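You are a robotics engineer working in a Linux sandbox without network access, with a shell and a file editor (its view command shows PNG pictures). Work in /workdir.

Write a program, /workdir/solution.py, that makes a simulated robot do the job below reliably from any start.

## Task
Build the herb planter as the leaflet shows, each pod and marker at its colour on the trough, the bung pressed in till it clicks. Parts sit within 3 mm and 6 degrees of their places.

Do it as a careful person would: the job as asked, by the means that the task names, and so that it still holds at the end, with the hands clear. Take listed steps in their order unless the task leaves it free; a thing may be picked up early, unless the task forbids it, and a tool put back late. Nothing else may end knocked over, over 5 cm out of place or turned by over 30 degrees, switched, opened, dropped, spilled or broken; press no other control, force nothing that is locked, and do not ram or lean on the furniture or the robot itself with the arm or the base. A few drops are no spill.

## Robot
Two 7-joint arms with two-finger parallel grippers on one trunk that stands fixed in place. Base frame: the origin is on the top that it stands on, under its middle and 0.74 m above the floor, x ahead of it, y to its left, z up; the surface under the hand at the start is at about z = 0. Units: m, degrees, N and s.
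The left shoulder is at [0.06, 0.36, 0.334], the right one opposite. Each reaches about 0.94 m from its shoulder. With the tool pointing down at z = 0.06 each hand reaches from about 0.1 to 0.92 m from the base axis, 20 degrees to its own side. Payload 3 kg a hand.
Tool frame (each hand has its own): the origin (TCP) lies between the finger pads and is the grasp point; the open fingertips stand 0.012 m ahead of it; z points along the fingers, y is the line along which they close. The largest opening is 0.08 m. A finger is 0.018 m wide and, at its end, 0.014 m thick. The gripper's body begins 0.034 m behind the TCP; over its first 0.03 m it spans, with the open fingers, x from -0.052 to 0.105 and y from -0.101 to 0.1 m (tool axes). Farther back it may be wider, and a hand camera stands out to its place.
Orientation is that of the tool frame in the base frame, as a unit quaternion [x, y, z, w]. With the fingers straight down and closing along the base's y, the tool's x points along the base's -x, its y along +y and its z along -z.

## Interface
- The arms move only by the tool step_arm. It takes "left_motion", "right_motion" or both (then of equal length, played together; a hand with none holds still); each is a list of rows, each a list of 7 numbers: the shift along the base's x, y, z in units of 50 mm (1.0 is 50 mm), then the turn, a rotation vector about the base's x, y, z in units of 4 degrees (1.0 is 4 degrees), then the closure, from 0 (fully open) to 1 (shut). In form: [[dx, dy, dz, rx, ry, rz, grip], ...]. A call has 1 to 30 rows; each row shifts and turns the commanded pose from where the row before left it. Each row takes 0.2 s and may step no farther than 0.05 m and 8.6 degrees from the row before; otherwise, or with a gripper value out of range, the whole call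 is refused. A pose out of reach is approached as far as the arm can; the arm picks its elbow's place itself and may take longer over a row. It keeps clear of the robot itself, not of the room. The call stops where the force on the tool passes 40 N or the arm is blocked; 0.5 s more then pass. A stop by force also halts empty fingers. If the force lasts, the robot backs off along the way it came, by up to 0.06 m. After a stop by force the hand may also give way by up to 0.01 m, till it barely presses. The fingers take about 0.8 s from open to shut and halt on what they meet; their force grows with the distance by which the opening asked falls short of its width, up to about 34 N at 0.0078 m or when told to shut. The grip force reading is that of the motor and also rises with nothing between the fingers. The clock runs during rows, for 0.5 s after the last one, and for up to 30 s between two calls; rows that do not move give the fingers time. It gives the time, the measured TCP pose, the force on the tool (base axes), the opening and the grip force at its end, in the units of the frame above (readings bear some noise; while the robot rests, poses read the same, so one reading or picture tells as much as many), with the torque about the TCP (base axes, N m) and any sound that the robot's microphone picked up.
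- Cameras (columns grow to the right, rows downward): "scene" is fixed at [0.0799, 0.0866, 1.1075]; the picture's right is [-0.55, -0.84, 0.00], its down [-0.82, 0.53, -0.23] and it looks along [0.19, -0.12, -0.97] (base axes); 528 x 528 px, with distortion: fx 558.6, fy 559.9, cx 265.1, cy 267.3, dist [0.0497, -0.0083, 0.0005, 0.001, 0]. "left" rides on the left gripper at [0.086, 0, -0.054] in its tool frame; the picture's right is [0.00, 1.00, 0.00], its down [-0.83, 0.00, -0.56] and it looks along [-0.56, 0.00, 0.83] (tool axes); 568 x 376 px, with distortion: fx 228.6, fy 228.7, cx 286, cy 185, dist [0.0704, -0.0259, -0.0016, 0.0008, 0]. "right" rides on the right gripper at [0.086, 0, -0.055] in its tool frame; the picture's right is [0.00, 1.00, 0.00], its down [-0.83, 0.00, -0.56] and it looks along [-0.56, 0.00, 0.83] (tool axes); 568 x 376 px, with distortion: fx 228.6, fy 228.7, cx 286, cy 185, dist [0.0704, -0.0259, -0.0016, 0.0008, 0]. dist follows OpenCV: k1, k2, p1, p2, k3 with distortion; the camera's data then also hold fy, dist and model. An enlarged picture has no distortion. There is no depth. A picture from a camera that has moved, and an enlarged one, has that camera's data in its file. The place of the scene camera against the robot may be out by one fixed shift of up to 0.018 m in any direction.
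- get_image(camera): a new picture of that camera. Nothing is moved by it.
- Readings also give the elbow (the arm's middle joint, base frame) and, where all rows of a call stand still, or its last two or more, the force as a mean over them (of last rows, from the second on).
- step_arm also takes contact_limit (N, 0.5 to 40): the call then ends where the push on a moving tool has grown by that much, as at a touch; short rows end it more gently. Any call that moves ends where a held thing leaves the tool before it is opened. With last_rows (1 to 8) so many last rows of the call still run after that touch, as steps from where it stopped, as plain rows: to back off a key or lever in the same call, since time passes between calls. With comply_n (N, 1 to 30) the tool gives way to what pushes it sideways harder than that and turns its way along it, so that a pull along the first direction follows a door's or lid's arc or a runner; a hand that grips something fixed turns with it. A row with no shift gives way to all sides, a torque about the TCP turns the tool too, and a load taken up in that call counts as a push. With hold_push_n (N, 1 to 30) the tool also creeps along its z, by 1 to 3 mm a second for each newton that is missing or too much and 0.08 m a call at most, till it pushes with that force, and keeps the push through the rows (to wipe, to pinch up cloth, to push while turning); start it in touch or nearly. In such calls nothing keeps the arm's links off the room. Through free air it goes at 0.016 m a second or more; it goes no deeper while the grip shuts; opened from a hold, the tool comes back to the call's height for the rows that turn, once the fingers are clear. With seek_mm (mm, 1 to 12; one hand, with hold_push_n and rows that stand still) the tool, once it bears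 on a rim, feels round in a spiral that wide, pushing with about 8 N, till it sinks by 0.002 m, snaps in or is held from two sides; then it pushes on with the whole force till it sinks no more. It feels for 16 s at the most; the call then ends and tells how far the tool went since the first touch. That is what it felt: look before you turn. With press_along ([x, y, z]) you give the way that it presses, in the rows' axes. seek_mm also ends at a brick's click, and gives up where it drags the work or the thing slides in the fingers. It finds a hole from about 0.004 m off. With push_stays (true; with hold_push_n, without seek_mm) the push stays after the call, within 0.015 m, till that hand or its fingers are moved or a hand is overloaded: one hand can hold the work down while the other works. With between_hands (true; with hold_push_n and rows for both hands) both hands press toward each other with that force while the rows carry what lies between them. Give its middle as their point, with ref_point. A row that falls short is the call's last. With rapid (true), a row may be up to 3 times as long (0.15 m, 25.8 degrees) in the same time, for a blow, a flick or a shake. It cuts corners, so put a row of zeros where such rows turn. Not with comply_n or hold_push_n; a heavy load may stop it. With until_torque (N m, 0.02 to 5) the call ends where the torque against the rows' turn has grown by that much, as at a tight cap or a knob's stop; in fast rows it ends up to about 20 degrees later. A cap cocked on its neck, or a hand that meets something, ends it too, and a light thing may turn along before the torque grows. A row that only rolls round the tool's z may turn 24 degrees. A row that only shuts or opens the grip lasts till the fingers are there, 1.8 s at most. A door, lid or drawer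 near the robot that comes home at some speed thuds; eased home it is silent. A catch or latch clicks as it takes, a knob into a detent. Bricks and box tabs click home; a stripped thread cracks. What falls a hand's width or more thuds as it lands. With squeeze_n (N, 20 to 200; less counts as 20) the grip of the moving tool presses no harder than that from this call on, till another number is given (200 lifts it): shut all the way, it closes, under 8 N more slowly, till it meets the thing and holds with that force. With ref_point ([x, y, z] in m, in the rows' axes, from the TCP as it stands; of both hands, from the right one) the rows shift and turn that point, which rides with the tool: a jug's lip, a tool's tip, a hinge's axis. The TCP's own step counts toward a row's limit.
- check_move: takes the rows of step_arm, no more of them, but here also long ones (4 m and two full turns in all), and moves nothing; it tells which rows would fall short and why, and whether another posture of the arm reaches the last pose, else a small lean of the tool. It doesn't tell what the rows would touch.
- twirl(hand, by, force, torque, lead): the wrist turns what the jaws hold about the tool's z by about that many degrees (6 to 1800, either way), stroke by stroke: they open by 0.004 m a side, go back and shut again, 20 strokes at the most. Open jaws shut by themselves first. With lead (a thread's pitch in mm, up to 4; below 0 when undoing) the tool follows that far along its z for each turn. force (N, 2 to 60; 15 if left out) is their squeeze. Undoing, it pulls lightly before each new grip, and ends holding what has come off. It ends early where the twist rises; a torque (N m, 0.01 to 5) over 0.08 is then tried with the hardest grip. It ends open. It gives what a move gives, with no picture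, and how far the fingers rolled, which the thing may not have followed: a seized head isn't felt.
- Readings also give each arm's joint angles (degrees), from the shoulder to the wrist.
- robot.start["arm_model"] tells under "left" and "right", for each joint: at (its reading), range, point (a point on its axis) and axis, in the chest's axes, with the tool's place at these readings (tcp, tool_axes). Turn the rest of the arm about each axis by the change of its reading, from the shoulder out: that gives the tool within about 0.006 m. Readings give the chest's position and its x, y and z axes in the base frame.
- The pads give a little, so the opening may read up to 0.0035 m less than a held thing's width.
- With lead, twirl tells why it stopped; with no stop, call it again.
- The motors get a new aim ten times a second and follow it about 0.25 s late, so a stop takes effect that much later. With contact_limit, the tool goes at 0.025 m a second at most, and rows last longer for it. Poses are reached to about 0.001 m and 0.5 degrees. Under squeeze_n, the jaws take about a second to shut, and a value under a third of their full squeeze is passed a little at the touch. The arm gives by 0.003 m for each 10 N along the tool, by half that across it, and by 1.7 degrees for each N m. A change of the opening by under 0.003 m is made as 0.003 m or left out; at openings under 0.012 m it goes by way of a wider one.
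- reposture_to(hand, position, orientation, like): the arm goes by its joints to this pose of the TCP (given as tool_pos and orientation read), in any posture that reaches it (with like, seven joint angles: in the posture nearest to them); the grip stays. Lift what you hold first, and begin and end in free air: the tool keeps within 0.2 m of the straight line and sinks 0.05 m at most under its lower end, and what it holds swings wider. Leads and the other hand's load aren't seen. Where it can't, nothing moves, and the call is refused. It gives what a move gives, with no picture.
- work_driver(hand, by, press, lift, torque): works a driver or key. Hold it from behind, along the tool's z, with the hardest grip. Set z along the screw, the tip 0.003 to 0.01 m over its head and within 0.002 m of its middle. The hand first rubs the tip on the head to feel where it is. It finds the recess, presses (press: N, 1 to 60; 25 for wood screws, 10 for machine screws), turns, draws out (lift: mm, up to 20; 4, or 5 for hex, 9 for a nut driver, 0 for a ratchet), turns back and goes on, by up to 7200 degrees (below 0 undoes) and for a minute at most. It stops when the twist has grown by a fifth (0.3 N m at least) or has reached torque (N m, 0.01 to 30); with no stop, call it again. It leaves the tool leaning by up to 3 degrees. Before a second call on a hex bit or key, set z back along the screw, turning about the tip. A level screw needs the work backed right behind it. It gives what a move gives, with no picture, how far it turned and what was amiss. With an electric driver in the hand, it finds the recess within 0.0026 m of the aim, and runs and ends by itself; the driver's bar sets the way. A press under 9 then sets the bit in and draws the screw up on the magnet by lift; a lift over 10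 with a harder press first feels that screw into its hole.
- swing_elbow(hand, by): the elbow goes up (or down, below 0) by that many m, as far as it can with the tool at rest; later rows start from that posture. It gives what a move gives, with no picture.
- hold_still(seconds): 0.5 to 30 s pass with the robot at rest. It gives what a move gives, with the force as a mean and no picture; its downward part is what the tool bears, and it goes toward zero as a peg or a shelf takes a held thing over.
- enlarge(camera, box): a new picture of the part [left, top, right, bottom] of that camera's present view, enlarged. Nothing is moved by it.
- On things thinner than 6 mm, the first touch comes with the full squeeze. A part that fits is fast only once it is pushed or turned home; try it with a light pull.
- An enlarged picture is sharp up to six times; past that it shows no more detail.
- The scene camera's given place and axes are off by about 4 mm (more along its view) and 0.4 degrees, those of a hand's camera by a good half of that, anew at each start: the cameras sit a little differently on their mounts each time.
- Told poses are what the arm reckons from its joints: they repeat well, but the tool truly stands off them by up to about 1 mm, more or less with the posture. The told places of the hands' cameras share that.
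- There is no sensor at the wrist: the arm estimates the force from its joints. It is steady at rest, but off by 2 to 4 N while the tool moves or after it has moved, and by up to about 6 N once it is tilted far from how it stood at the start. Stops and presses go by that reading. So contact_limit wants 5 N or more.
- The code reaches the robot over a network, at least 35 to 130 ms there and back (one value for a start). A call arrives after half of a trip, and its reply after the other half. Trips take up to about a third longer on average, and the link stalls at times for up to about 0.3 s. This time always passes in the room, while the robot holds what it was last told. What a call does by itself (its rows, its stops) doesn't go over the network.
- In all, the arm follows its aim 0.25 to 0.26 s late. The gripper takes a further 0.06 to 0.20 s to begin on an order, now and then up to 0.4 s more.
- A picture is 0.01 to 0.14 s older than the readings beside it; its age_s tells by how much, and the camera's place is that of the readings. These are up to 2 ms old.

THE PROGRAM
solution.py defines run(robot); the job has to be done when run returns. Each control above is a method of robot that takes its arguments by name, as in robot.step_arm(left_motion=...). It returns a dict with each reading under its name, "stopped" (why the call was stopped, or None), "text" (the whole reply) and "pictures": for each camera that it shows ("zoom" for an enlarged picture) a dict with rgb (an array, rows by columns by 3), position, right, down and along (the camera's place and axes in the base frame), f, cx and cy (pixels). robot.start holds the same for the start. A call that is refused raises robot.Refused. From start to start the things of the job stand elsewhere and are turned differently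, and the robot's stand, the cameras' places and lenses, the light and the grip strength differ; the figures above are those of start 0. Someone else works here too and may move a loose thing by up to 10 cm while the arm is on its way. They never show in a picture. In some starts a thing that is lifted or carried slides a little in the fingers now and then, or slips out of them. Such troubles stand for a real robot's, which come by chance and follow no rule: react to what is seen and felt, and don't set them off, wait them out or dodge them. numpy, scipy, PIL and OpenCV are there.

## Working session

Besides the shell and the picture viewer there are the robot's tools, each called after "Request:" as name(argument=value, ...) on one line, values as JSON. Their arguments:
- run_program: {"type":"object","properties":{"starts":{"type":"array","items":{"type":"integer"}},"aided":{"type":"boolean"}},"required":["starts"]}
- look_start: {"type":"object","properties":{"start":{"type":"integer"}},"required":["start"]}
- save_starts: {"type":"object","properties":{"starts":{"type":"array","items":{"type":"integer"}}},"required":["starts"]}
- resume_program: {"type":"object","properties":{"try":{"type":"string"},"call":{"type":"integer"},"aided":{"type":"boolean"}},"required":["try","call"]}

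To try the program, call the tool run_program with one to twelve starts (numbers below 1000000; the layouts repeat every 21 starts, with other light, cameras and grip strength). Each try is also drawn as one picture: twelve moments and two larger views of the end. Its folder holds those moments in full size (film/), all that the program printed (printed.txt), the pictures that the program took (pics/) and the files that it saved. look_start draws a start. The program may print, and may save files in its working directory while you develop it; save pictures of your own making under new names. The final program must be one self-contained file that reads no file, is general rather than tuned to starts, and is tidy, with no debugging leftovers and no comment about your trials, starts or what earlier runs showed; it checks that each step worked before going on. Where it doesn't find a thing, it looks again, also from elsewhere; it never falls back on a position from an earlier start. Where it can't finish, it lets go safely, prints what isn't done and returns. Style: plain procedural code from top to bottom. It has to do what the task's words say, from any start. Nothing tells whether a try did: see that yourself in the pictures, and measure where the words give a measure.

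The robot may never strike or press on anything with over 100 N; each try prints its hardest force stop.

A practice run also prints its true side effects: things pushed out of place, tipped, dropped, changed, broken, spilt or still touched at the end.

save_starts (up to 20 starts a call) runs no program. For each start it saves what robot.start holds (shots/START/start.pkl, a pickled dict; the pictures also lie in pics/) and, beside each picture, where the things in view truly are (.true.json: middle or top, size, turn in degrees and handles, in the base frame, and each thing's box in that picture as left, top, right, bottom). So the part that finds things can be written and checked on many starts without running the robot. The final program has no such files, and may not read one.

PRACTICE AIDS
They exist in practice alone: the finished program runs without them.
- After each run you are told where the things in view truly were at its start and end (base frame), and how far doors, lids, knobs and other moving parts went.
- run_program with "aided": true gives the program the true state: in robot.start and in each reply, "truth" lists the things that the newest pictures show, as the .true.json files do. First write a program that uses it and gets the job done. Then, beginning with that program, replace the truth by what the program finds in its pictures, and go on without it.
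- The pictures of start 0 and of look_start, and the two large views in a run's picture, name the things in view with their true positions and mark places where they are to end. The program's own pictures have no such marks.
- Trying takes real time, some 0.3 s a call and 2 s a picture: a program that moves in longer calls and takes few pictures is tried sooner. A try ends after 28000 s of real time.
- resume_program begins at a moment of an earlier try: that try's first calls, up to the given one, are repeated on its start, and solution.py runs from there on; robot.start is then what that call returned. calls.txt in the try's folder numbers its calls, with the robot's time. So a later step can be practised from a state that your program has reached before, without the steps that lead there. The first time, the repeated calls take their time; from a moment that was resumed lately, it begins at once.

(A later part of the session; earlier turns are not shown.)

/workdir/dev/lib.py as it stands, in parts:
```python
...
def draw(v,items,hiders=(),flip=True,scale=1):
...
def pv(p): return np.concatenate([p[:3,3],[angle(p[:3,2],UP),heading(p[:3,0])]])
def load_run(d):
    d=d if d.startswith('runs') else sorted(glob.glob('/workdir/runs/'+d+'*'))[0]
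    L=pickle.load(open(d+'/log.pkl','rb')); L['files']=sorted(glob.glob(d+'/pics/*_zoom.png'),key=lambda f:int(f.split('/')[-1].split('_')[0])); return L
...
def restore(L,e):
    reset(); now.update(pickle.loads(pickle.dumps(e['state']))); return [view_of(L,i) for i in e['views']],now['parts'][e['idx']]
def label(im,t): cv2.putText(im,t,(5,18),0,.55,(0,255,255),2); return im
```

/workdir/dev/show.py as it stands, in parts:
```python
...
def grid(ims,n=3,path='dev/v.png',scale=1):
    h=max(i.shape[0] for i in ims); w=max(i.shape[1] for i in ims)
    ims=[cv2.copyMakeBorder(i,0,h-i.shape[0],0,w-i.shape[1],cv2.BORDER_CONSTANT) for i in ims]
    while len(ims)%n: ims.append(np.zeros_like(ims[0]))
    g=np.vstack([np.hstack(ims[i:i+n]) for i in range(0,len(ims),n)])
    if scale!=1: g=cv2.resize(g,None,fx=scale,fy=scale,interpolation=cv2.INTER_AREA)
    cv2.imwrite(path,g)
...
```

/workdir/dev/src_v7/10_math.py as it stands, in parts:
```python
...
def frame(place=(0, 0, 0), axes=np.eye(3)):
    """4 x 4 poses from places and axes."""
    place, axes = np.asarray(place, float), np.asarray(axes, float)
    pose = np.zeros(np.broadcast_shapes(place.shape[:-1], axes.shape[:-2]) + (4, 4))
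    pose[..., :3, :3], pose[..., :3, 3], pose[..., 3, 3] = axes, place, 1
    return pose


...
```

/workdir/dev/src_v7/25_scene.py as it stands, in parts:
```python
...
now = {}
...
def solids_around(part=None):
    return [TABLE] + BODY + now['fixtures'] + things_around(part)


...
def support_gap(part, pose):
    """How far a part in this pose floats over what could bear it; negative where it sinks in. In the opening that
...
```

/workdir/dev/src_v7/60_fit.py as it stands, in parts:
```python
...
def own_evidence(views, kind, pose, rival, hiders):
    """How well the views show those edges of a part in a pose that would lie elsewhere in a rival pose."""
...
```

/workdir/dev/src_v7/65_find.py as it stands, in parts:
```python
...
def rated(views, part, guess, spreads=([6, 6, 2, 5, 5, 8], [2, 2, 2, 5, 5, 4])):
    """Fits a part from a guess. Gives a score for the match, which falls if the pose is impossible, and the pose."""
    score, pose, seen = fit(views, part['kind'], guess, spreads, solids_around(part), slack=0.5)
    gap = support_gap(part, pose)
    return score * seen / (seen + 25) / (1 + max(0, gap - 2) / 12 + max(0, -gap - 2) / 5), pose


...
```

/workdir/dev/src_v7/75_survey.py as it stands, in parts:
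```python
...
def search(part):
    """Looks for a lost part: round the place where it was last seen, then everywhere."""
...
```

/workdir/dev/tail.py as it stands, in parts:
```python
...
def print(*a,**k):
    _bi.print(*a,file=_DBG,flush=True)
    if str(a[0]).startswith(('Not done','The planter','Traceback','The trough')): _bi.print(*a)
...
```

```bash
cd /workdir; sed -n 123,200p src/65_find.py; cat dev/ov2.py; awk '/== yellow marker/{p=1} /== bung/{p=0} p' runs/042_start114/debug.txt | cut -c1-165 | head -50
```

```text
def colour_share(views, part, pose):
    """How much of what some views should show of a part in this pose has its colours."""
    points, hiders, shares = carry(pose, np.vstack(probes_of(part['kind'])[:2])), solids_around(part), []
    for view in views:
        colours, shown = samples_at(view, points[None])
        shown[0] &= ~hidden(hiders + hand_solids(view['tool'], view['opening']), camera_of(view)[:3, 3], points)
        shares.extend(np.max([likeness(view, colour, colours) for colour in telling_colours(part['kind'])], 0)[shown])
    return np.mean(shares) if shares else 0


def rated(views, part, guess, spreads=([6, 6, 2, 5, 5, 8], [2, 2, 2, 5, 5, 4])):
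    """Fits a part from a guess. Gives a score for the match, which falls if the pose is impossible, and the pose."""
    score, pose, seen = fit(views, part['kind'], guess, spreads, solids_around(part), slack=0.5)
    gap = support_gap(part, pose)
    return score * seen / (seen + 25) / (1 + max(0, gap - 2) / 12 + max(0, -gap - 2) / 5), pose


def grounded(views, part, score, pose):
    """Prefers a pose in which a part rests on its floor, and square if it nearly is, as far as the pictures allow."""
    tilt = 180 * round(tilt_of(pose) / 180)
    if abs(tilt_of(pose) - tilt) > 9:
        rest, spread = shifted(pose, -UP * np.clip(support_gap(part, pose), -6, 6)), [3, 3, 0.3, 2, 2, 2]
    else:
        middle = middle_of(part['kind'])
        axes = tip_onto(pose[:3, 2], UP * np.cos(np.radians(tilt))) @ pose[:3, :3]
        rest = frame(carry(pose, middle) - axes @ middle, axes)
        lowest = carry(rest, corners_of(part['kind']))[:, 2].min()
        floor = min([0, MAT_TOP, lowest + 3], key=lambda height: abs(height - lowest))
        rest, spread = shifted(rest, UP * (floor - lowest) * (floor in (0, MAT_TOP))), [1.5, 1.5, 1.2, 0.2, 0.2, 2]
    rest_score, rest = rated(views, part, rest, [spread])
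    return (max(score, rest_score), rest) if rest_score > 0.88 * score else (score, pose)


def best_of(entries):
    return max(entries, key=lambda entry: entry[0])


def best_rest(views, part, pose, floors):
    """Tries all the ways in which a part can rest about where a pose has it; gives the best score and pose."""
    kind = part['kind']
    lowest = carry(pose, surface_of(kind))[:, 2].min()
    spot = [*carry(pose, middle_of(kind))[:2], max([height for height in floors if height < lowest + 5] or [0])]
    rests = [resting(kind, tilt, yaw, spot) for tilt in RESTS[family(kind)] + [22]
             for yaw in ([0] if is_round(kind) and tilt % 180 == 0 else range(0, 360, 45))]
    best = best_of([rated(views, part, rest) for rest in rests + [pose]])
    return best_of([best, rated(views, part, best[1])])


def credible(views, part, score, pose):
    """Whether a find matches well, or fairly well and has the right colours."""
    return score > SURE + 0.05 or (score > LIKELY and colour_share(views, part, pose) > 0.4)


def ruled_out(kind, pose):
    return any(kind == other and np.linalg.norm(carry(pose, middle_of(kind)) - middle) < 15
               for other, middle in now['ruled out'])


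def locate(views, parts, floors):
    """Looks in some views for lost parts of one kind, and notes the poses of those that it finds."""
    kind, parts = parts[0]['kind'], list(parts)
    count = 2 + 4 * len(parts) + len(now['ruled out'])
    tried = [rated(views, parts[0], guess) for _, _, guess in guesses(views, kind, floors, count)]
    homes = [now['mat'] @ frame(place) for place in HOLDER_PLACES.get(family(kind), [])]
    for home in homes + [seat_pose(part['bound for']) for part in parts if part['bound for']]:
        score, pose = rated(views, parts[0], home, [[1, 1, 0.5, 0.3, 0.3, 0.5]])
        tried.append((1.3 * score * (support_gap(parts[0], pose) > -2.5), pose))
    tried = [(score, pose) for score, pose in tried if not ruled_out(kind, pose)]
    for _ in range(len(parts) + 2):
        if not tried or not parts:
            break
        score, pose = best_of(tried)
        middle = carry(pose, middle_of(kind))
        if score < SURE or (kind == 'bung' and score < 0.7):
            score, pose = best_of([(score, pose), best_rest(views, parts[0], pose, floors)])
        score, pose = grounded(views, parts[0], score, pose)
        body = placed(pose, solids_of(kind))
        tried = [(rating, at) for rating, at in tried if distance(body, carry(at, surface_of(kind)), 5).min() > -3
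exec(open('/workdir/dev/lib.py').read())
ims=[]; cache={}
for a in sys.argv[1:]:
    r,i=a.split(':'); L=cache.setdefault(r,None) or load_run(r); cache[r]=L
    i=int(i)-1; E=[e for e in L['fits'] if e['views'][-1:]==[i] or (i in e['views'] and e['tag']!='refit')]
    reset(); now.update(L['world']); v=view_of(L,i); items=[]
    for e in E[-2:]:
        restore(L,e); items.append(('trough',e['result'][1]) if e['tag']=='trough' else (e['kind'],e['result'][1] if 'result' in e else e['pose']))
    ims.append(label(draw(v,items),a+' '+' '.join(e['tag'] for e in E[-2:])))
grid(ims,3 if len(ims)>4 else 2)
[ 944 122] == yellow marker: right cost 28 lean 23 yaw 1 at [251. 116.  10.   0. -89.]  (1s)
[ 959 123]    refit 0.60 (was 0.58) [-16.83  -6.13  -0.09] tilt 19.4 free 0.57/19.3
Setback: the yellow marker has to be taken another way.
[ 959 123] == yellow marker: left cost 26 lean 20 yaw 5 at [234. 110.  10.  19.  92.]  (1s)
[ 977 124]    refit 0.50 (was 0.58) [ 5.19 -0.74 -0.09] tilt 18.3 free 0.50/18.4
[ 982 125]    refit 0.55 (was 0.58) [ 0.18 -2.24  0.33] tilt 19.3 free 0.55/19.5
[ 991 125]    held 35.2 [-0.22 -0.27  0.4  -0.15  0.33 -0.02]
[ 991 125]    reposture False [ 18.   2.  44. 132. -97.  18. -25.] [ -26.  -23.   76.  156. -135.  -15.   15.]
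[ 997 127]    in hand 0.25 bottom [-1.52  0.65 12.95] top [-1.95  0.37 12.62] turn [ 0.43  0.67 -1.15] SLID
[ 997 127]    trough 0.46 [1.04 5.41 1.44 0.17]
[1002 129]    in hand 0.40 bottom [ 0.12  0.04 -0.05] top [-0.   -0.01 -0.14] turn [ 0.04  0.19 -0.18] 
[1002 129]    trough 0.44 [ 2.05  7.53  0.67 -3.21]
[1004 131]    in hand 0.40 bottom [ 0.07  0.04 -0.08] top [ 0.08  0.02 -0.07] turn [-0.03 -0.02 -0.01] 
[1004 131]    trough 0.43 [ 1.9   7.33  0.49 -3.58]
[1007 133]    in hand 0.40 bottom [14.47 -1.71 -9.22] top [  8.19   0.9  -13.08] turn [2.13 9.21 2.77] SLID
[1007 133]    trough 0.59 [ 0.58  2.05  0.13 -0.99]
Setback: the yellow marker has turned in the fingers.
[1012 135]    in hand 0.56 bottom [1.19 0.18 1.09] top [-3.25 -0.68 -0.94] turn [-0.94  6.12 -0.53] SLID
[1012 135]    trough 0.29 [-1.4  -5.29 -0.01  2.24]
Setback: the yellow marker has turned in the fingers.
[1014 137]    in hand 0.80 bottom [ 0.15  0.03 -0.16] top [ 0.21  0.06 -0.14] turn [ 0.03 -0.09  0.04] 
[1014 137]    trough 0.31 [-0.61 -1.36 -0.4   0.75]
[1020 139]    in hand 0.71 bottom [-0.56  0.07  0.75] top [-1.02 -0.25  0.57] turn [-0.35  0.62 -0.2 ] 
[1020 139]    trough 0.58 [ 0.32  0.68 -0.47 -0.13]
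[1022 141]    in hand 0.66 bottom [-0.05  0.04  0.02] top [-0.04 -0.01  0.02] turn [-0.05 -0.02 -0.05] 
[1022 141]    trough 0.59 [ 0.5   1.13 -0.14 -0.67]
[1024 143]    in hand 0.62 bottom [-0.11  0.03  0.1 ] top [-0.15 -0.03  0.08] turn [-0.06  0.05 -0.05] 
[1024 143]    trough 0.61 [0.05 0.04 0.2  0.09]
[1028 143]      stopped: stopped in row 11 (left hand): touch 
[1028 143]    sink left 15.5 F [ 0.7 -0.1  0.4] off [-0.   -0.85] at [ 66.81 -38.84  71.53] open 34.0
[1030 143]    push moved [ 0.1 -0.1  0. ] F [ 1.1 -0.4  9.3]
[1031 143]      stopped: stopped in row 5 (left hand): touch 
[1031 143]    sink left 15.5 F [0.6 0.1 1.1] off [ 0.  -0.1] at [ 67.15 -38.57  71.55] open 34.0
[1049 143]      stopped: None {'the left tool went since the first touch': [0.0029, 0.0003, -0.0001]}
[1049 143]    push moved [ 3.2  0.7 -0.1] F [0.3 2.4 8.1]
[1051 143]      stopped: stopped in row 6 (left hand): touch 
[1051 143]    sink left 15.7 F [1.4 0.5 1. ] off [ 0.  -0.9] at [ 67.16 -35.44  71.72] open 34.0
Setback: the yellow marker stuck 16 mm short of its seat.
[1053 143] set down
[1057 145]    in hand 0.76 bottom [ 0.23  0.27 -0.88] top [ 0.78  0.16 -0.68] turn [-0.23 -0.74  0.21] 
[1057 145]    trough 0.38 [-3.51 -9.77 -1.59  4.16]
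[1060 147]    in hand 0.78 bottom [-0.02  0.04  0.07] top [-0.03  0.01  0.06] turn [-0.04  0.02 -0.  ] 
[1060 147]    trough 0.78 [-0.74 -2.87  1.4   1.54]
[1062 149]    in hand 0.78 bottom [-0.4   0.02  0.37] top [-0.55 -0.2   0.31] turn [-0.21  0.21 -0.2 ] 
[1062 149]    trough 0.79 [-0.17 -0.03 -0.27 -0.01]
[1068 149]    sink left -0.2 F [1.1 1.3 2.3] off [ 0.28 -0.2 ] at [148.2    8.23  55.83] open 34.0
[1071 149] == yellow marker: left cost 18 lean 8 yaw -149 at [ 375. -320.   56.    0.  121.]  (0s)
[1079 150]    refit 0.54 (was 0.58) [-5.17 -2.41 -2.17] tilt 0.0 free 0.54/0.8
[1082 151]    refit 0.65 (was 0.58) [-0.21 -0.08  0.27] tilt 0.0 free 0.65/0.4
[1090 151]    held 34.0 [ 0.11 -0.04  0.32 -0.06 -0.16  0.3 ]
```

```bash
cd /workdir; export OMP_NUM_THREADS=1 OPENBLAS_NUM_THREADS=1; R=042_start114; python3 dev/ov2.py $R:123 $R:124 $R:125 $R:126 $R:127 $R:129 $R:131 $R:133 $R:137 2>&1 | tail -3
```

```text
(no output)
```

View /workdir/dev/v.png

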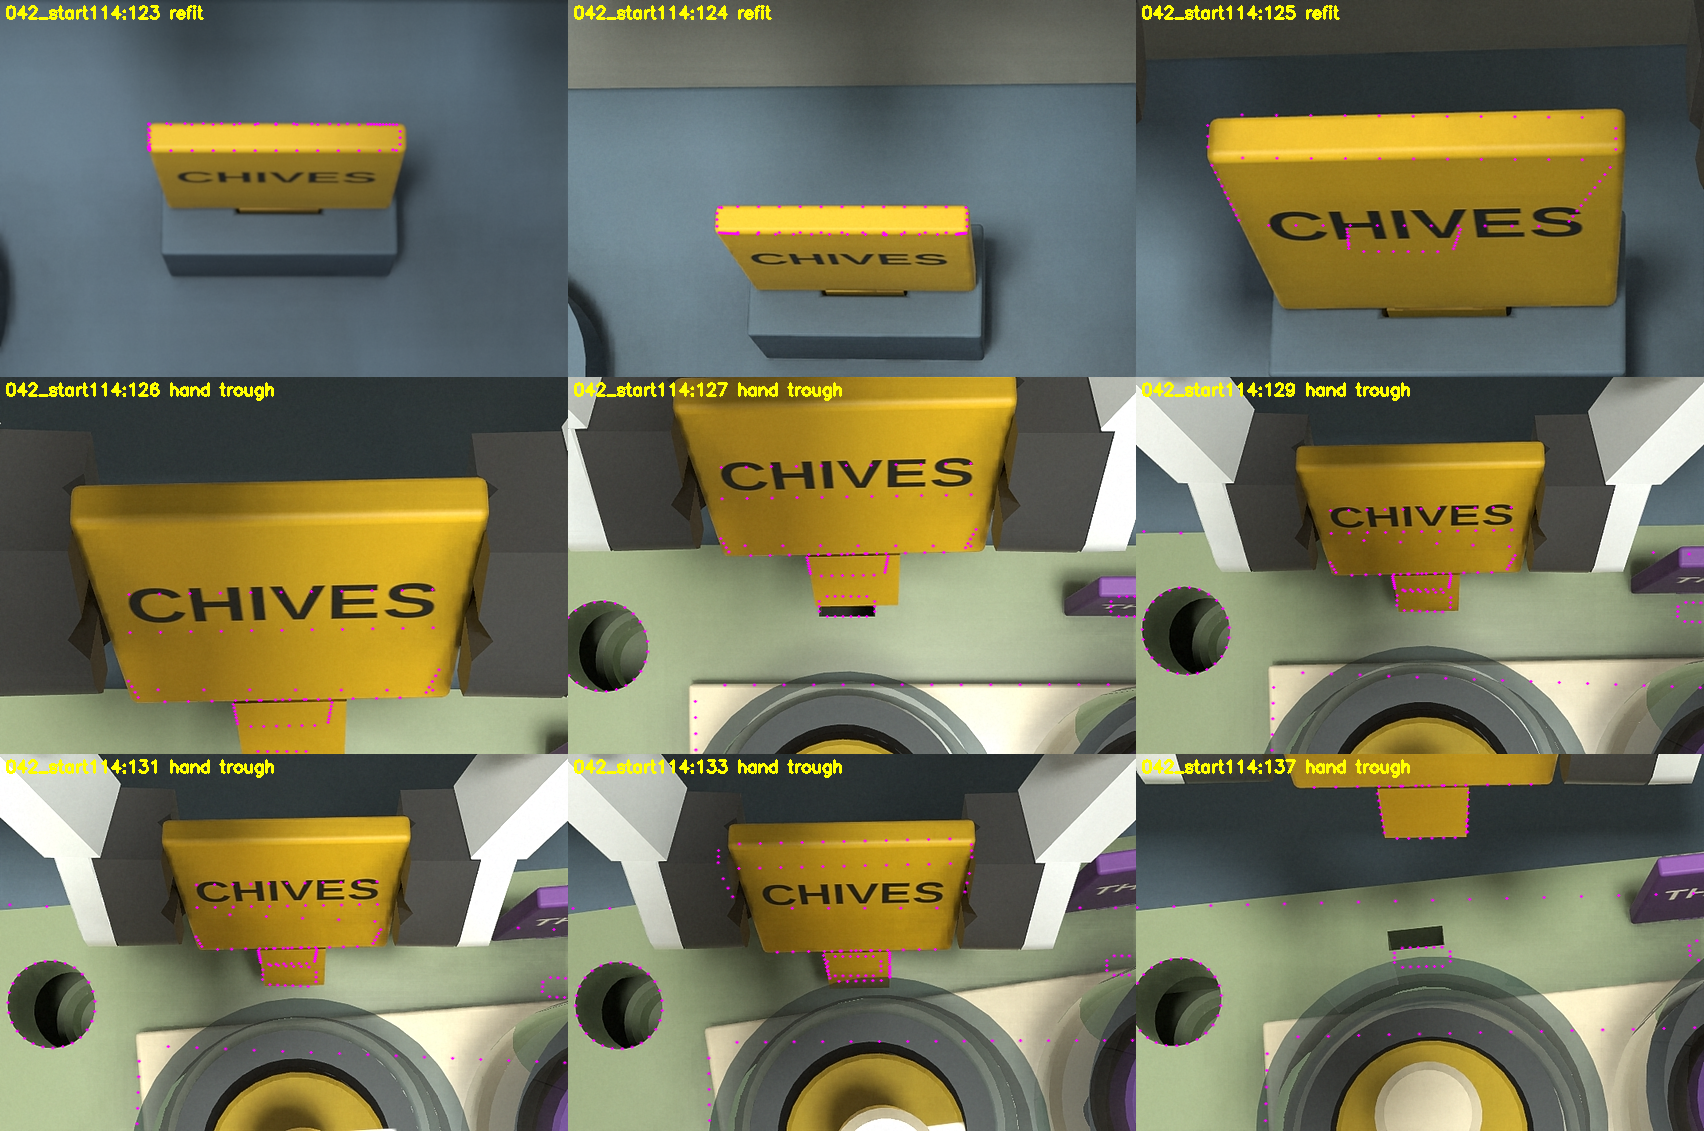

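```bash
cd /workdir; cat src/60_fit.py; cat dev/lib.py | head -60; grep -n "^SURE\|^LIKELY" src/*.py
```

```text
# ---------------------------------------------------------------- fitting a part's outline to pictures

# Kinds of parts whose edges show also where the same colour lies on both sides.
CREASED = ('bung', 'marker')


def piece_edges(solid, eye):
    """Points and directions along the rims, edges and outlines of one solid."""
    shape, at, size = solid
    lines, points, tangents = [], [], []
    heights = [-size[2], size[2]] if size[2] > 0.1 else [size[2]]
    if shape == 'box':
        corners = np.array([(-1, -1), (1, -1), (1, 1), (-1, 1)]) * size[:2]
        lines += [([*corners[k - 1], z], [*corners[k], z]) for k in range(4) for z in heights]
        lines += [([*corner, -size[2]], [*corner, size[2]]) for corner in corners]
    else:
        for z in heights:
            radius = size[int(z > 0)]
            around = np.linspace(0, 2 * np.pi, int(14 + 1.3 * radius), endpoint=False)
            points.append(np.stack([radius * np.cos(around), radius * np.sin(around), np.full(len(around), z)], 1))
            tangents.append(np.stack([-np.sin(around), np.cos(around), 0 * around], 1))
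        x, y, z = (eye - at[:3, 3]) @ at[:3, :3]
        cosine = (size[:2].mean() + z * (size[1] - size[0]) / (2 * size[2])) / np.hypot(x, y)
        if abs(cosine) < 1:
            for a in np.arctan2(y, x) + np.array([-1, 1]) * np.arccos(cosine):
                lines.append([[r * np.cos(a), r * np.sin(a), z] for r, z in zip(size[:2], (-size[2], size[2]))])
    for start, end in np.array(lines):
        length = np.linalg.norm(end - start)
        if length > 3:
            count = int(1.6 * length ** 0.55)
            points.append(start + ((np.arange(count) + 1) / (count + 1))[:, None] * (end - start))
            tangents.append(np.tile((end - start) / length, (count, 1)))
    return carry(at, np.vstack(points)), np.vstack(tangents) @ at[:3, :3].T


def outline(kind, pose, eye):
    """The edges of a part that show from the eye: points, tangents, outward normals and the colour inside."""
    colours = np.array([colour for colour, _ in PIECES[kind]] + ['none'])
    solids = placed(pose, [solid for _, solid in PIECES[kind]])
    edges = [piece_edges(solid, eye) for solid in solids]
    owner = np.concatenate([[k] * len(points) for k, (points, _) in enumerate(edges)])
    points, tangents = (np.vstack(column) for column in zip(*edges))
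    normals = unit(np.cross(points - eye, tangents))
    probes = unit(np.vstack([points - 0.15 * normals, points + 0.15 * normals]) - eye)
    ranges = np.linalg.norm(points - eye, axis=1)
    depths = np.array([ray_entry(solid, eye, probes) for solid in solids] + [np.full(len(probes), 1e6)])
    clear = np.isin(colours, ('clear', 'glass'))
    depths[np.ix_(clear, np.tile(~clear[owner], 2))] = np.inf
    first, depths = depths.argmin(0).reshape(2, -1), depths.min(0).reshape(2, -1)
    flipped = first[0] != owner
    normals[flipped] *= -1
    inner, outer = np.where(flipped, first[::-1], first)
    beyond = np.where(flipped, depths[0], depths[1]) - ranges
    distinct = (colours[inner] != colours[outer]) | (beyond > 4) | (family(kind) in CREASED)
    keep = (inner == owner) & (beyond > -0.8) & distinct
    marks = colours[owner] == 'mark'
    normals[marks] *= -1
    inside = colours[np.where(marks, outer, owner)]
    keep &= inside != 'none'
    return points[keep], tangents[keep], normals[keep], inside[keep]


def hand_solids(tool, opening):
    """The gripper, for telling what it hides."""
    solids = [box([-22, -102, -110], [22, 102, -33]), box([-54, -18, -90], [-28, 18, -43])]
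    for side in (1, -1):
        solids += [slab(21, 17, -7, 13, 0, side * (opening / 2 + 6.5)),
                   slab(22, 18, -19, -7, 0, side * (opening / 2 + 14)),
                   slab(22, 22, -34, -19, 0, side * (opening / 2 + 17))]
    return placed(tool, solids)


def edge_candidates(view, kind, pose, hiders, reach):
    """For each visible edge point of a part, the four likeliest steps in the picture within reach (mm) of it."""
    camera = camera_of(view)
    eye = camera[:3, 3]
    points, tangents, normals, colours = outline(kind, pose, eye)
    keep = in_picture(view, project(view, points, camera), 3) & ((points - eye) @ camera[:3, 2] > 20)
    keep[keep] = ~hidden(hiders + hand_solids(view['tool'], view['opening']), eye, points[keep] + 0.7 * normals[keep])
    if keep.sum() < 4:
        return None
    points, tangents, normals, colours = points[keep], tangents[keep], normals[keep], colours[keep]
    pixels = project(view, points, camera)
    across = (project(view, points + 0.1 * normals, camera) - pixels) * 10
    along = unit(project(view, points + 0.1 * tangents, camera) - pixels)
    pixel_size = 1 / np.linalg.norm(across, axis=1)
    count = int(np.clip(reach / np.median(pixel_size), 4, 60) / 0.7) + 4
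    offsets = 0.7 * np.arange(-count, count + 1) * pixel_size[:, None]
    grid = pixels[:, None] + offsets[..., None] * across[:, None]
    profile = sum(cv2.remap(view['smooth'], np.float32(grid + k * along[:, None]), None, cv2.INTER_LINEAR,
                            borderMode=cv2.BORDER_REPLICATE) for k in (-1.3, 0, 1.3)) / 3
    slope = np.linalg.norm(profile[:, 2:] - profile[:, :-2], axis=2)
    before, middle, after = slope[:, 2:-4], slope[:, 3:-3], slope[:, 4:-2]
    peak = np.clip((before - after) / (before - 2 * middle + after - 1e-6), -1, 1)
    places = offsets[:, 4:-4] + 0.35 * pixel_size[:, None] * peak
    inside, outside = profile[:, 1:-7], profile[:, 7:-1]
    contrast = middle / (profile[:, 4:-4].mean(2) + 25)
    weights = np.zeros(middle.shape)
    for colour in set(colours):
        rows = colours == colour
        weights[rows] = edge_weight(view, colour, contrast[rows], inside[rows], outside[rows])
    weights *= (middle > before) & (middle >= after)
    best = np.argsort(-weights * np.exp(-0.3 * (places / reach) ** 2), axis=1)[:, :4]
    return {'points': points, 'normals': normals, 'places': np.take_along_axis(places, best, 1),
            'weights': np.take_along_axis(weights, best, 1), 'blur': np.hypot(0.6 * pixel_size, 0.12)}


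def shows(view, points):
    """Whether the box round these points reaches into a view."""
    pixels = project(view, points)
    return (pixels.max(0) > 0).all() and (pixels.min(0) < view['rgb'].shape[1::-1]).all()


def joined(matches):
    return {key: np.concatenate([match[key] for match in matches]) for key in matches[0]}


def motion_rates(match, pivot):
    """How each edge point moves outward with the shifts and turns of a frame."""
    lever = np.cross(match['points'] - pivot[:3, 3], match['normals'])
    return np.hstack([match['normals'] @ pivot[:3, :3], np.radians(lever @ pivot[:3, :3])])


def agreement(match, moves, width):
    """For each set of outward moves and each edge point, how well its candidates agree with the move."""
    misses = (match['places'] - moves[..., None]) / np.hypot(match['blur'], width)[:, None]
    return match['weights'] / (1 + 0.5 * misses ** 2) ** 2


def search_motion(match, rates, spread, slack):
    """The motion within its spread that most edge points agree on, by narrowing random trials."""
    chance = np.random.default_rng(1)
    some = slice(None, None, 1 + len(rates) // 260)
    match, rates = {key: value[some] for key, value in match.items()}, rates[some]
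    middle, scatter = np.zeros(len(spread)), np.diag(spread ** 2)
    for _ in range(5):
        trials = chance.multivariate_normal(middle, scatter, 350, method='cholesky')
        trials[0] = middle
        width = np.hypot(slack, 0.35 * np.sqrt(((rates @ scatter) * rates).sum(1).mean()))
        prior = 1 - 0.012 * ((trials / spread) ** 2).sum(1)
        scores = agreement(match, trials @ rates.T, width).max(-1).mean(-1) * prior
        elite = trials[np.argsort(-scores)[:18]]
        middle, scatter = elite[:9].mean(0), np.cov(elite.T) + 0.08 * scatter
    return middle


def settle_motion(match, rates, spread, motion, origin, slack):
    """Robust least squares from a first motion."""
    index = np.arange(len(rates))
    for width in slack + np.array([0.8, 0.5, 0.3, 0.15, 0.05, 0, 0]):
        votes = agreement(match, rates @ motion, width)
        pick = votes.argmax(1)
        weights = votes[index, pick] / (match['blur'] ** 2 + slack ** 2) * min(1, 3 * len(spread) ** 2 / len(rates))
        information = rates.T @ (weights[:, None] * rates) + np.diag(spread ** -2)
        motion = np.linalg.solve(information, rates.T @ (weights * match['places'][index, pick]) + origin / spread ** 2)
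    return motion


def matches_in(views, kind, pose, hiders, reach):
    return list(filter(None, (edge_candidates(view, kind, pose, hiders, reach) for view in views)))


def fit_once(views, kind, pose, spread, hiders, pivot, slack):
    total, score, count = np.zeros(6), 0, 0
    reach = 2 * spread[:3].max() + np.radians(2 * spread[3:].max()) * min(span_of(kind), 120) / 2 + 1
    for stage, reach in enumerate((reach, reach / 3 + 1, 1.5)):
        matches = matches_in(views, kind, pose, hiders, reach)
        if not matches:
            return 0, pose, 0
        match = joined(matches)
        rates = motion_rates(match, pivot)
        motion = search_motion(match, rates, spread / (1 + 2 * stage), slack) if stage < 2 else np.zeros(6)
        motion = settle_motion(match, rates, spread, motion, -total, slack)
        step = pivot @ frame(motion[:3], turn(motion[3:])) @ inverse(pivot)
        pose, pivot, total = trued(step @ pose), shifted(pivot, pivot[:3, :3] @ motion[:3]), total + motion
        score, count = agreement(match, rates @ motion, slack + 0.15).max(1).mean(), len(rates)
    return score, pose, count


def fit(views, kind, pose, spreads, hiders, pivot=None, slack=0.3):
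    """Fits a part to pictures from a first pose, once for each spread by which that may be off (three shifts, three
    turns of the pivot frame). Gives the share of its outline that is found, the pose, and how many points show."""
    views = [view for view in views if shows(view, carry(pose, corners_of(kind)))]
    score, count = 1, 0
    for spread in np.array(spreads, float):
        if score > 0.1:
            about = frame(carry(pose, middle_of(kind))) if pivot is None else pivot
            score, pose, count = fit_once(views, kind, pose, spread, hiders, about, slack)
    return score, pose, count


def own_evidence(views, kind, pose, rival, hiders):
    """How well the views show those edges of a part in a pose that would lie elsewhere in a rival pose."""
    matches = matches_in(views, kind, pose, hiders, 1.5)
    if not matches:
        return 0
    match = joined(matches)
    moves = ((carry(rival @ inverse(pose), match['points']) - match['points']) * match['normals']).sum(1)
    votes = agreement(match, 0 * moves, 0.3).max(1)[np.abs(moves) > 1.6]
    return votes.sum() / (len(votes) + 8)


def outdoes(views, kind, rival, expected, hiders):
    """Whether the pictures speak clearly for a rival pose of a part rather than for the expected one."""
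    evidence = own_evidence(views, kind, expected, rival, hiders)
    margin = 0.25 if kind == 'dome' else 0.15
    return own_evidence(views, kind, rival, expected, hiders) > max(1.35 * evidence, evidence + margin)


def calibrate(views, trough):
    """Finds the trough's pose together with how each hand's camera sits on its mount."""
    spread = np.array([8, 8, 0.5, 0.1, 0.1, 3] + [2, 2, 2, 0.3, 0.3, 0.3] * 2)
    total = np.zeros(18)
    for reach, slack in ((10, 3), (6, 1.5), (3, 0.6), (2, 0.3)):
        matches, rates = [], []
        for view in views:
            match = edge_candidates(view, 'trough', trough, [], reach)
            if match:
                own = -motion_rates(match, camera_of(view))
                mounts = [own * (view['hand'] == hand) for hand in HANDS]
                matches.append(match)
                rates.append(np.hstack([motion_rates(match, trough)] + mounts))
        motion = settle_motion(joined(matches), np.vstack(rates), spread, np.zeros(18), -total, slack)
        total += motion
        steps = [frame(step[:3], turn(step[3:])) for step in motion.reshape(3, 6)]
        trough = trough @ steps[0]
        for hand, step in zip(HANDS, steps[1:]):
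            now['camera fix'][hand] = now['camera fix'][hand] @ step
    return trough
import glob,pickle,sys,time
sys.path.insert(0,'/workdir/dev')
from show import grid
for _f in sorted(glob.glob('/workdir/src/*.py')): exec(compile(open(_f).read(),_f,'exec'))
np.set_printoptions(precision=2,suppress=True,linewidth=170)
STARTS=[0,1,3,4,5,6,8,9,11,12,14,17]
def reset():
    now.clear(); now['colour cast']={h:np.zeros(2) for h in HANDS}; now['parts']=[]; now['camera fix']={h:np.eye(4) for h in HANDS}
    now['ruled out']=[]; now.update(trough=None,fixtures=[],held={h:None for h in HANDS},missed={h:[] for h in HANDS})
def prep(v):
    v['smooth']=cv2.GaussianBlur(np.float32(v['rgb']),(0,0),0.7); return v
def survey_of(s):
    V,t=pickle.load(open(f'/workdir/runs/012_start{s}/survey.pkl','rb'))
    return [prep(v) for p in V for v in p],t
def kind_of(n):
    for a,b in (('basil','green'),('thyme','purple'),('chives','yellow')):
        if a in n: return n.replace(a,b)
    return n.split()[-1]
def draw(v,items,hiders=(),flip=True,scale=1):
    im=cv2.resize(v['rgb'][:,:,::-1].copy(),None,fx=scale,fy=scale,interpolation=cv2.INTER_CUBIC)
    for kind,pose in items:
        eye=camera_of(v)[:3,3]; P,T,N,C=outline(kind,pose,eye)
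        P=P[(P-eye)@camera_of(v)[:3,2]>10]
        if len(P): P=P[~hidden(list(hiders)+hand_solids(v['tool'],v['opening']),eye,P)]
        for a in (project(v,P)+.5)*scale-.5:
            if abs(a).max()<5000: cv2.circle(im,(int(a[0]*16),int(a[1]*16)),14,(255,0,255),-1,cv2.LINE_AA,4)
    return im[::-1,::-1].copy() if flip else im
def pv(p): return np.concatenate([p[:3,3],[angle(p[:3,2],UP),heading(p[:3,0])]])
def load_run(d):
    d=d if d.startswith('runs') else sorted(glob.glob('/workdir/runs/'+d+'*'))[0]
    L=pickle.load(open(d+'/log.pkl','rb')); L['files']=sorted(glob.glob(d+'/pics/*_zoom.png'),key=lambda f:int(f.split('/')[-1].split('_')[0])); return L
def view_of(L,i):
    v=dict(L['views'][i]); v['rgb']=cv2.imread(L['files'][i])[:,:,::-1].copy(); v['id']=i; return prep(v)
def restore(L,e):
    reset(); now.update(pickle.loads(pickle.dumps(e['state']))); return [view_of(L,i) for i in e['views']],now['parts'][e['idx']]
def label(im,t): cv2.putText(im,t,(5,18),0,.55,(0,255,255),2); return im
src/65_find.py:3:SURE, LIKELY = 0.4, 0.27
```

```bash
cd /workdir; export OMP_NUM_THREADS=1 OPENBLAS_NUM_THREADS=1; cat > dev/q1.py <<'E'
exec(open('/workdir/dev/lib.py').read())
L=load_run('042_start114')
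E=[e for e in L['fits'] if e['tag']=='refit' and e['views']==[122]][0]
views,part=restore(L,E)
sp=[[6, 6, 2, 5, 5, 8], [2, 2, 1.5, 4, 4, 3]]
print(pv(part['pose']), pv(now['mat']@frame((-290,-108,11))))
a=rated(views,part,part['pose'],sp); print('first',a[0],pv(a[1]),support_gap(part,a[1]))
sq=rated(views, part, part['pose'], [[*s[:2], 1, 0.2, 0.2, s[5]] for s in sp]); print('square',sq[0],pv(sq[1]),support_gap(part,sq[1]))
h=rated(views, part, now['mat']@frame((-290,-108,11)), [[1, 1, 0.5, 0.3, 0.3, 0.5]]); print('home',h[0],pv(h[1]),support_gap(part,h[1]))
r=E['result']; print('res',r[0],pv(r[1]),support_gap(part,r[1]))
hid=solids_around(part)
for n,p in (('sq',sq[1]),('home',h[1])):
    print(n,own_evidence(views,part['kind'],r[1],p,hid),own_evidence(views,part['kind'],p,r[1],hid))
grid([label(draw(views[0],[(part['kind'],p)]),n) for n,p in (('prior',part['pose']),('first',a[1]),('square',sq[1]),('home',h[1]))],2)
E
python3 dev/q1.py; sed -n '/^def support_gap/,/^def /p' src/*.py; sed -n '/^def edge_weight/,/^def /p' src/55_colour.py
```

```text
[250.96 116.01  10.18   0.2  -89.25] [251.41 115.92  10.1    0.21 -89.43]
first 0.39995682709683567 [242.61 117.12  11.84   9.23 -90.05] 2.430264
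square 0.3984194923684696 [249.51 115.3   10.62   0.21 -89.66] 1.7217187
home 0.407680312809099 [249.5  115.32  10.31   0.25 -89.49] 1.4142393
res 0.5985624110480031 [234.14 109.88  10.1   19.38  92.46] 0.04704161
sq 0.6814956040484477 0.4369819059693173
home 0.6814956040484477 0.4376457429889407
def support_gap(part, pose):
    """How far a part in this pose floats over what could bear it; negative where it sinks in. In the opening that
    it was bound for, it can be at any height."""
    if part['bound for']:
        x, y, z = (pose - seat_pose(part['bound for']))[:3, 3]
        if np.hypot(x, y) < 10 and -4 < z < depth_of(part['kind']) and tilt_of(pose) < 30:
            return 0
    bearers = [TABLE] + BODY + placed(now['mat'], GROUND) + leaflet_solids() + things_around(part)
    cores = [at[:3, 3] for _, at, _ in solids_of(part['kind'])]
    return distance(bearers, carry(pose, np.vstack([surface_of(part['kind']), cores])), 30).min()


def settled(part):
def edge_weight(view, colour, contrast, inside, outside):
    """How much a step in a picture looks like the border of a piece of this colour."""
    if colour in ('glass', 'teal'):
        return 0.8 * contrast ** 2 / (contrast ** 2 + 0.03 ** 2)
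    if colour == 'clear':
        veiled = np.where(outside.mean(-1) < 55, inside[..., 1] > outside[..., 1], inside[..., 0] < outside[..., 0])
        return 0.8 * veiled * contrast ** 2 / (contrast ** 2 + 0.04 ** 2)
    match = likeness(view, colour, inside) * (1 - 0.5 * likeness(view, colour, outside))
    return contrast ** 2 / (contrast ** 2 + 0.07 ** 2) * (0.3 + 0.7 * match)


def balance_colours(views, trough):
```

View /workdir/dev/v.png

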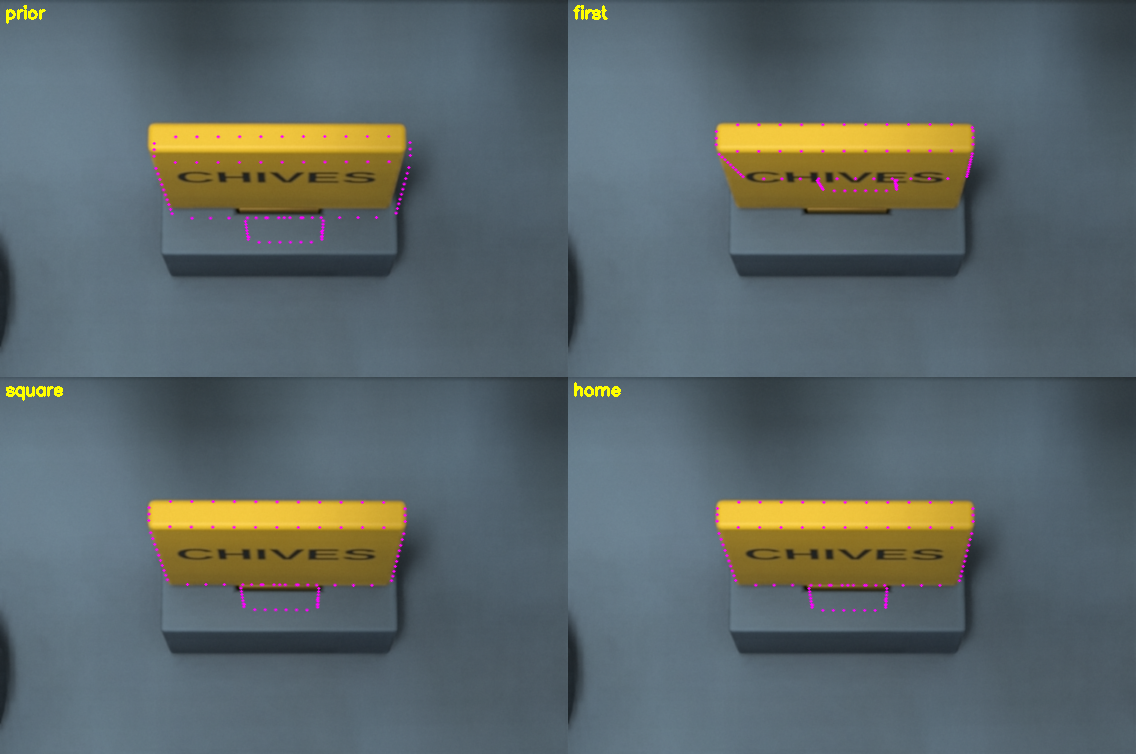

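```bash
cd /workdir; export OMP_NUM_THREADS=1 OPENBLAS_NUM_THREADS=1; sed -n 1,80p src/25_scene.py; for f in runs/03[345]*/debug.txt runs/042*/debug.txt; do awk '/== /{m=($0~/marker/)} m&&/refit/{for(i=1;i<=NF;i++){if($i=="refit")s=$(i+1); if($i=="tilt")t=$(i+1)}; print s,t}' $f; done | awk '{b=int($1*20)/20; c[b]++; if($2>3&&$2<70)w[b]++} END{for(k in c)print k,c[k],w[k]+0}' | sort
```

```text
# ---------------------------------------------------------------- what stands where

# What is known at the moment: the robot's last readings, the hands' state and the things' poses.
now = {}

# The robot's own fixed parts, the table, and the space below, beyond and above that travelling arms stay out of.
BODY = ([box([-160, -35, 90], [82, 35, 150]), drum(52, 0, 100), box([-400, -35, 100], [30, 35, 450]),
         box([-400, -50, 450], [-40, 50, 1100])]
        + [solid for y in (-360, 360) for solid in (drum(78, 0, 145, 60, y), box([-100, y - 92, 0], [76, y + 92, 14]))])
TABLE = box([-400, -1200, -100], [1000, 1200, 0])
FENCE = [box([100, -700, 0], [700, 500, 76]), box([790, -1200, 0], [1300, 1200, 1500]),
         box([-400, -1200, 920], [1300, 1200, 1500])]

# Room left for the kit and the leaflet until they have been seen. The leaflet is always the last of the fixtures.
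UNSEEN = [box([140, -600, 0], [520, 400, 110]), box([320, 80, 0], [460, 400, 185]),
          box([520, -450, 0], [800, 300, 200]), box([570, -450, 0], [800, 300, 320])]


class Setback(Exception):
    """Something did not go as planned, and the step has to be tried afresh."""


def things_around(part=None):
    """The trough and the parts whose places are known, but for one, as solids."""
    solids = [] if now['trough'] is None else placed(now['trough'], TROUGH_WALLS)
    for other in now['parts']:
        if other is not part and other['pose'] is not None:
            solids += placed(other['pose'], solids_of(other['kind']))
    return solids


def leaflet_solids():
    return now['fixtures'][-1:]


def solids_around(part=None):
    return [TABLE] + BODY + now['fixtures'] + things_around(part)


def lost_parts():
    return [part for part in now['parts'] if part['pose'] is None]


def haunts():
    """The columns of space in which the lost parts were last seen."""
    clouds = [carry(part['last pose'], corners_of(part['kind'])) for part in lost_parts()
              if part['last pose'] is not None]
    return [box([*(cloud.min(0)[:2] - 5), 0], np.minimum(cloud.max(0) + 5, [1e4, 1e4, 190])) for cloud in clouds]


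def box_of(part):
    return carry(part['pose'], corners_of(part['kind']))


def lose(part, why):
    part.update({'last pose': part['pose'], 'pose': None, 'seat': None, 'searches': 0})
    raise Setback('the %s %s' % (part['kind'], why))


def support_gap(part, pose):
    """How far a part in this pose floats over what could bear it; negative where it sinks in. In the opening that
    it was bound for, it can be at any height."""
    if part['bound for']:
        x, y, z = (pose - seat_pose(part['bound for']))[:3, 3]
        if np.hypot(x, y) < 10 and -4 < z < depth_of(part['kind']) and tilt_of(pose) < 30:
            return 0
    bearers = [TABLE] + BODY + placed(now['mat'], GROUND) + leaflet_solids() + things_around(part)
    cores = [at[:3, 3] for _, at, _ in solids_of(part['kind'])]
    return distance(bearers, carry(pose, np.vstack([surface_of(part['kind']), cores])), 30).min()


def settled(part):
    """The pose in which a part that has been let go comes to rest."""
    kind, pose = part['kind'], part['pose']
    tilt = nearest_rest(kind, tilt_of(pose))
    axes = tip_onto(pose[:3, 2], rot(2, heading(pose[:3, 2])) @ rot(1, tilt) @ UP) @ pose[:3, :3]
    rest = frame(carry(pose, middle_of(kind)) - axes @ middle_of(kind), axes)
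    return shifted(rest, -UP * support_gap(part, rest))


0.4 7 2
0.45 16 2
0.5 23 2
0.55 130 2
0.6 67 1
0.65 61 0
```

```bash
cd /workdir; for f in runs/03[345]*/debug.txt runs/042*/debug.txt; do awk -v f=$f '/== /{k=$0; n=split($0,a,"[][]"); split(a[4],p," "); t0=p[4]+0; match($0,/== [a-z ]+/); nm=substr($0,RSTART+3,RLENGTH-3)} /refit/{for(i=1;i<=NF;i++){if($i=="tilt")t=$(i+1)}; if(t0<1&&t>3) print substr(f,6,12), nm, $0}' $f; done | cut -c1-150
```

```text
033_start34/ yellow marker [ 823 131]    refit 0.42 (was 0.58) [-9.48 -2.16 -0.43] tilt 11.4 free 0.40/11.5
033_start35/ yellow marker [ 688 109]    refit 0.56 (was 0.51) [-16.58   0.75  -0.59] tilt 19.9 free 0.56/19.9
035_start59/ yellow marker [ 701 120]    refit 0.46 (was 0.55) [-9.36 -1.54 -0.83] tilt 9.5 free 0.46/9.8
042_start114 dome [ 824 100]    refit 0.40 (was 0.43) [ 2.27  2.75 -0.72] tilt 3.1 free 0.40/3.1
042_start114 yellow marker [ 959 123]    refit 0.60 (was 0.58) [-16.83  -6.13  -0.09] tilt 19.4 free 0.57/19.3
042_start116 yellow marker [ 641 113]    refit 0.45 (was 0.58) [-6.42 -1.76 -0.65] tilt 10.5 free 0.45/10.7
```

```bash
cd /workdir; export OMP_NUM_THREADS=1 OPENBLAS_NUM_THREADS=1; python3 - <<'E'
import glob,re,numpy as np
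rows=[]
for f in sorted(glob.glob('runs/03[345]*/debug.txt')+glob.glob('runs/042*/debug.txt')):
    k=''
    for l in open(f):
        m=re.search(r'== ([a-z ]+)',l)
        if m: k=m.group(1)
        m=re.search(r'^\[ *(\d+) +(\d+)\] +trough ([\d.]+) \[(.*)\]',l)
        if m: rows.append((f[5:17],k,int(m.group(1)),float(m.group(3)),np.array(m.group(4).split(),float)))
print(len(rows))
for r in rows:
    if abs(r[4][3])>0.7 or np.hypot(*r[4][:2])>3.5: print(*r)
s=np.array([r[3] for r in rows]); print(np.histogram(s,np.arange(0,1,0.1))[0])
E
```

```text
2898
033_start28/ green marker 491 0.72 [ 1.82 -3.94  0.81 -0.06]
033_start28/ purple marker 538 0.7 [-2.4   3.35 -2.3  -0.  ]
033_start30/ plate 156 0.62 [ 0.19  3.68 -0.37 -0.93]
033_start30/ tube 931 0.7 [3.97 1.   1.54 0.07]
033_start31/ yellow marker 654 0.72 [-2.49 -2.58  0.25 -0.07]
033_start36/ yellow marker 616 0.69 [ 0.83 -5.37 -0.57 -0.01]
033_start36/ bung 656 0.62 [1.19 3.77 1.43 0.03]
033_start36/ tube 725 0.7 [-1.45 -3.35 -0.23 -0.21]
033_start37/ plate 136 0.36 [ 0.19 -2.13 -0.    2.15]
033_start37/ plate 141 0.67 [-7.1  -0.8   0.28  0.01]
034_start46/ plate 129 0.7 [-5.63 -6.47 -0.12  1.62]
034_start46/ bung 863 0.37 [ 0.24  7.5  -0.43  0.66]
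034_start46/ bung 866 0.35 [-2.11  4.69  0.21  0.57]
034_start46/ bung 917 0.67 [-4.66 -0.08 -0.3  -0.06]
034_start46/ bung 923 0.35 [-3.39  4.51 -0.31  0.83]
034_start46/ bung 925 0.36 [ 1.23  4.39 -0.3   0.06]
034_start47/ yellow marker 627 0.7 [-3.82 -1.75  3.07  0.15]
034_start48/ post 1010 0.71 [-1.29  3.29  0.38 -0.02]
034_start49/ plate 138 0.63 [-4.4  -0.02 -0.04  0.19]
034_start49/ tube 821 0.72 [-4.03  0.46 -0.95 -0.23]
035_start56/ basket 231 0.75 [-2.51  2.79 -1.28 -0.16]
035_start56/ tube 873 0.59 [ 3.81 -0.18  2.41  0.12]
035_start59/ yellow marker 721 0.68 [ 0.61 -3.74 -1.27 -0.03]
035_start67/ bung 1025 0.36 [-2.75 -2.69  1.28  0.49]
042_start114 yellow marker 997 0.46 [1.04 5.41 1.44 0.17]
042_start114 yellow marker 1002 0.44 [ 2.05  7.53  0.67 -3.21]
042_start114 yellow marker 1004 0.43 [ 1.9   7.33  0.49 -3.58]
042_start114 yellow marker 1007 0.59 [ 0.58  2.05  0.13 -0.99]
042_start114 yellow marker 1012 0.29 [-1.4  -5.29 -0.01  2.24]
042_start114 yellow marker 1014 0.31 [-0.61 -1.36 -0.4   0.75]
042_start114 yellow marker 1057 0.38 [-3.51 -9.77 -1.59  4.16]
042_start114 yellow marker 1060 0.78 [-0.74 -2.87  1.4   1.54]
042_start114 yellow marker 1093 0.69 [ 1.09 -4.62 -1.41 -0.31]
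042_start116 purple marker 610 0.58 [ 2.66 -3.11  0.66 -0.08]
042_start116 tube 782 0.73 [-4.05  1.24 -2.28  0.09]
042_start116 post 874 0.71 [ 3.54 -1.72  1.32 -0.12]
[  51    3    2   10   34  277  766 1256  480]
```

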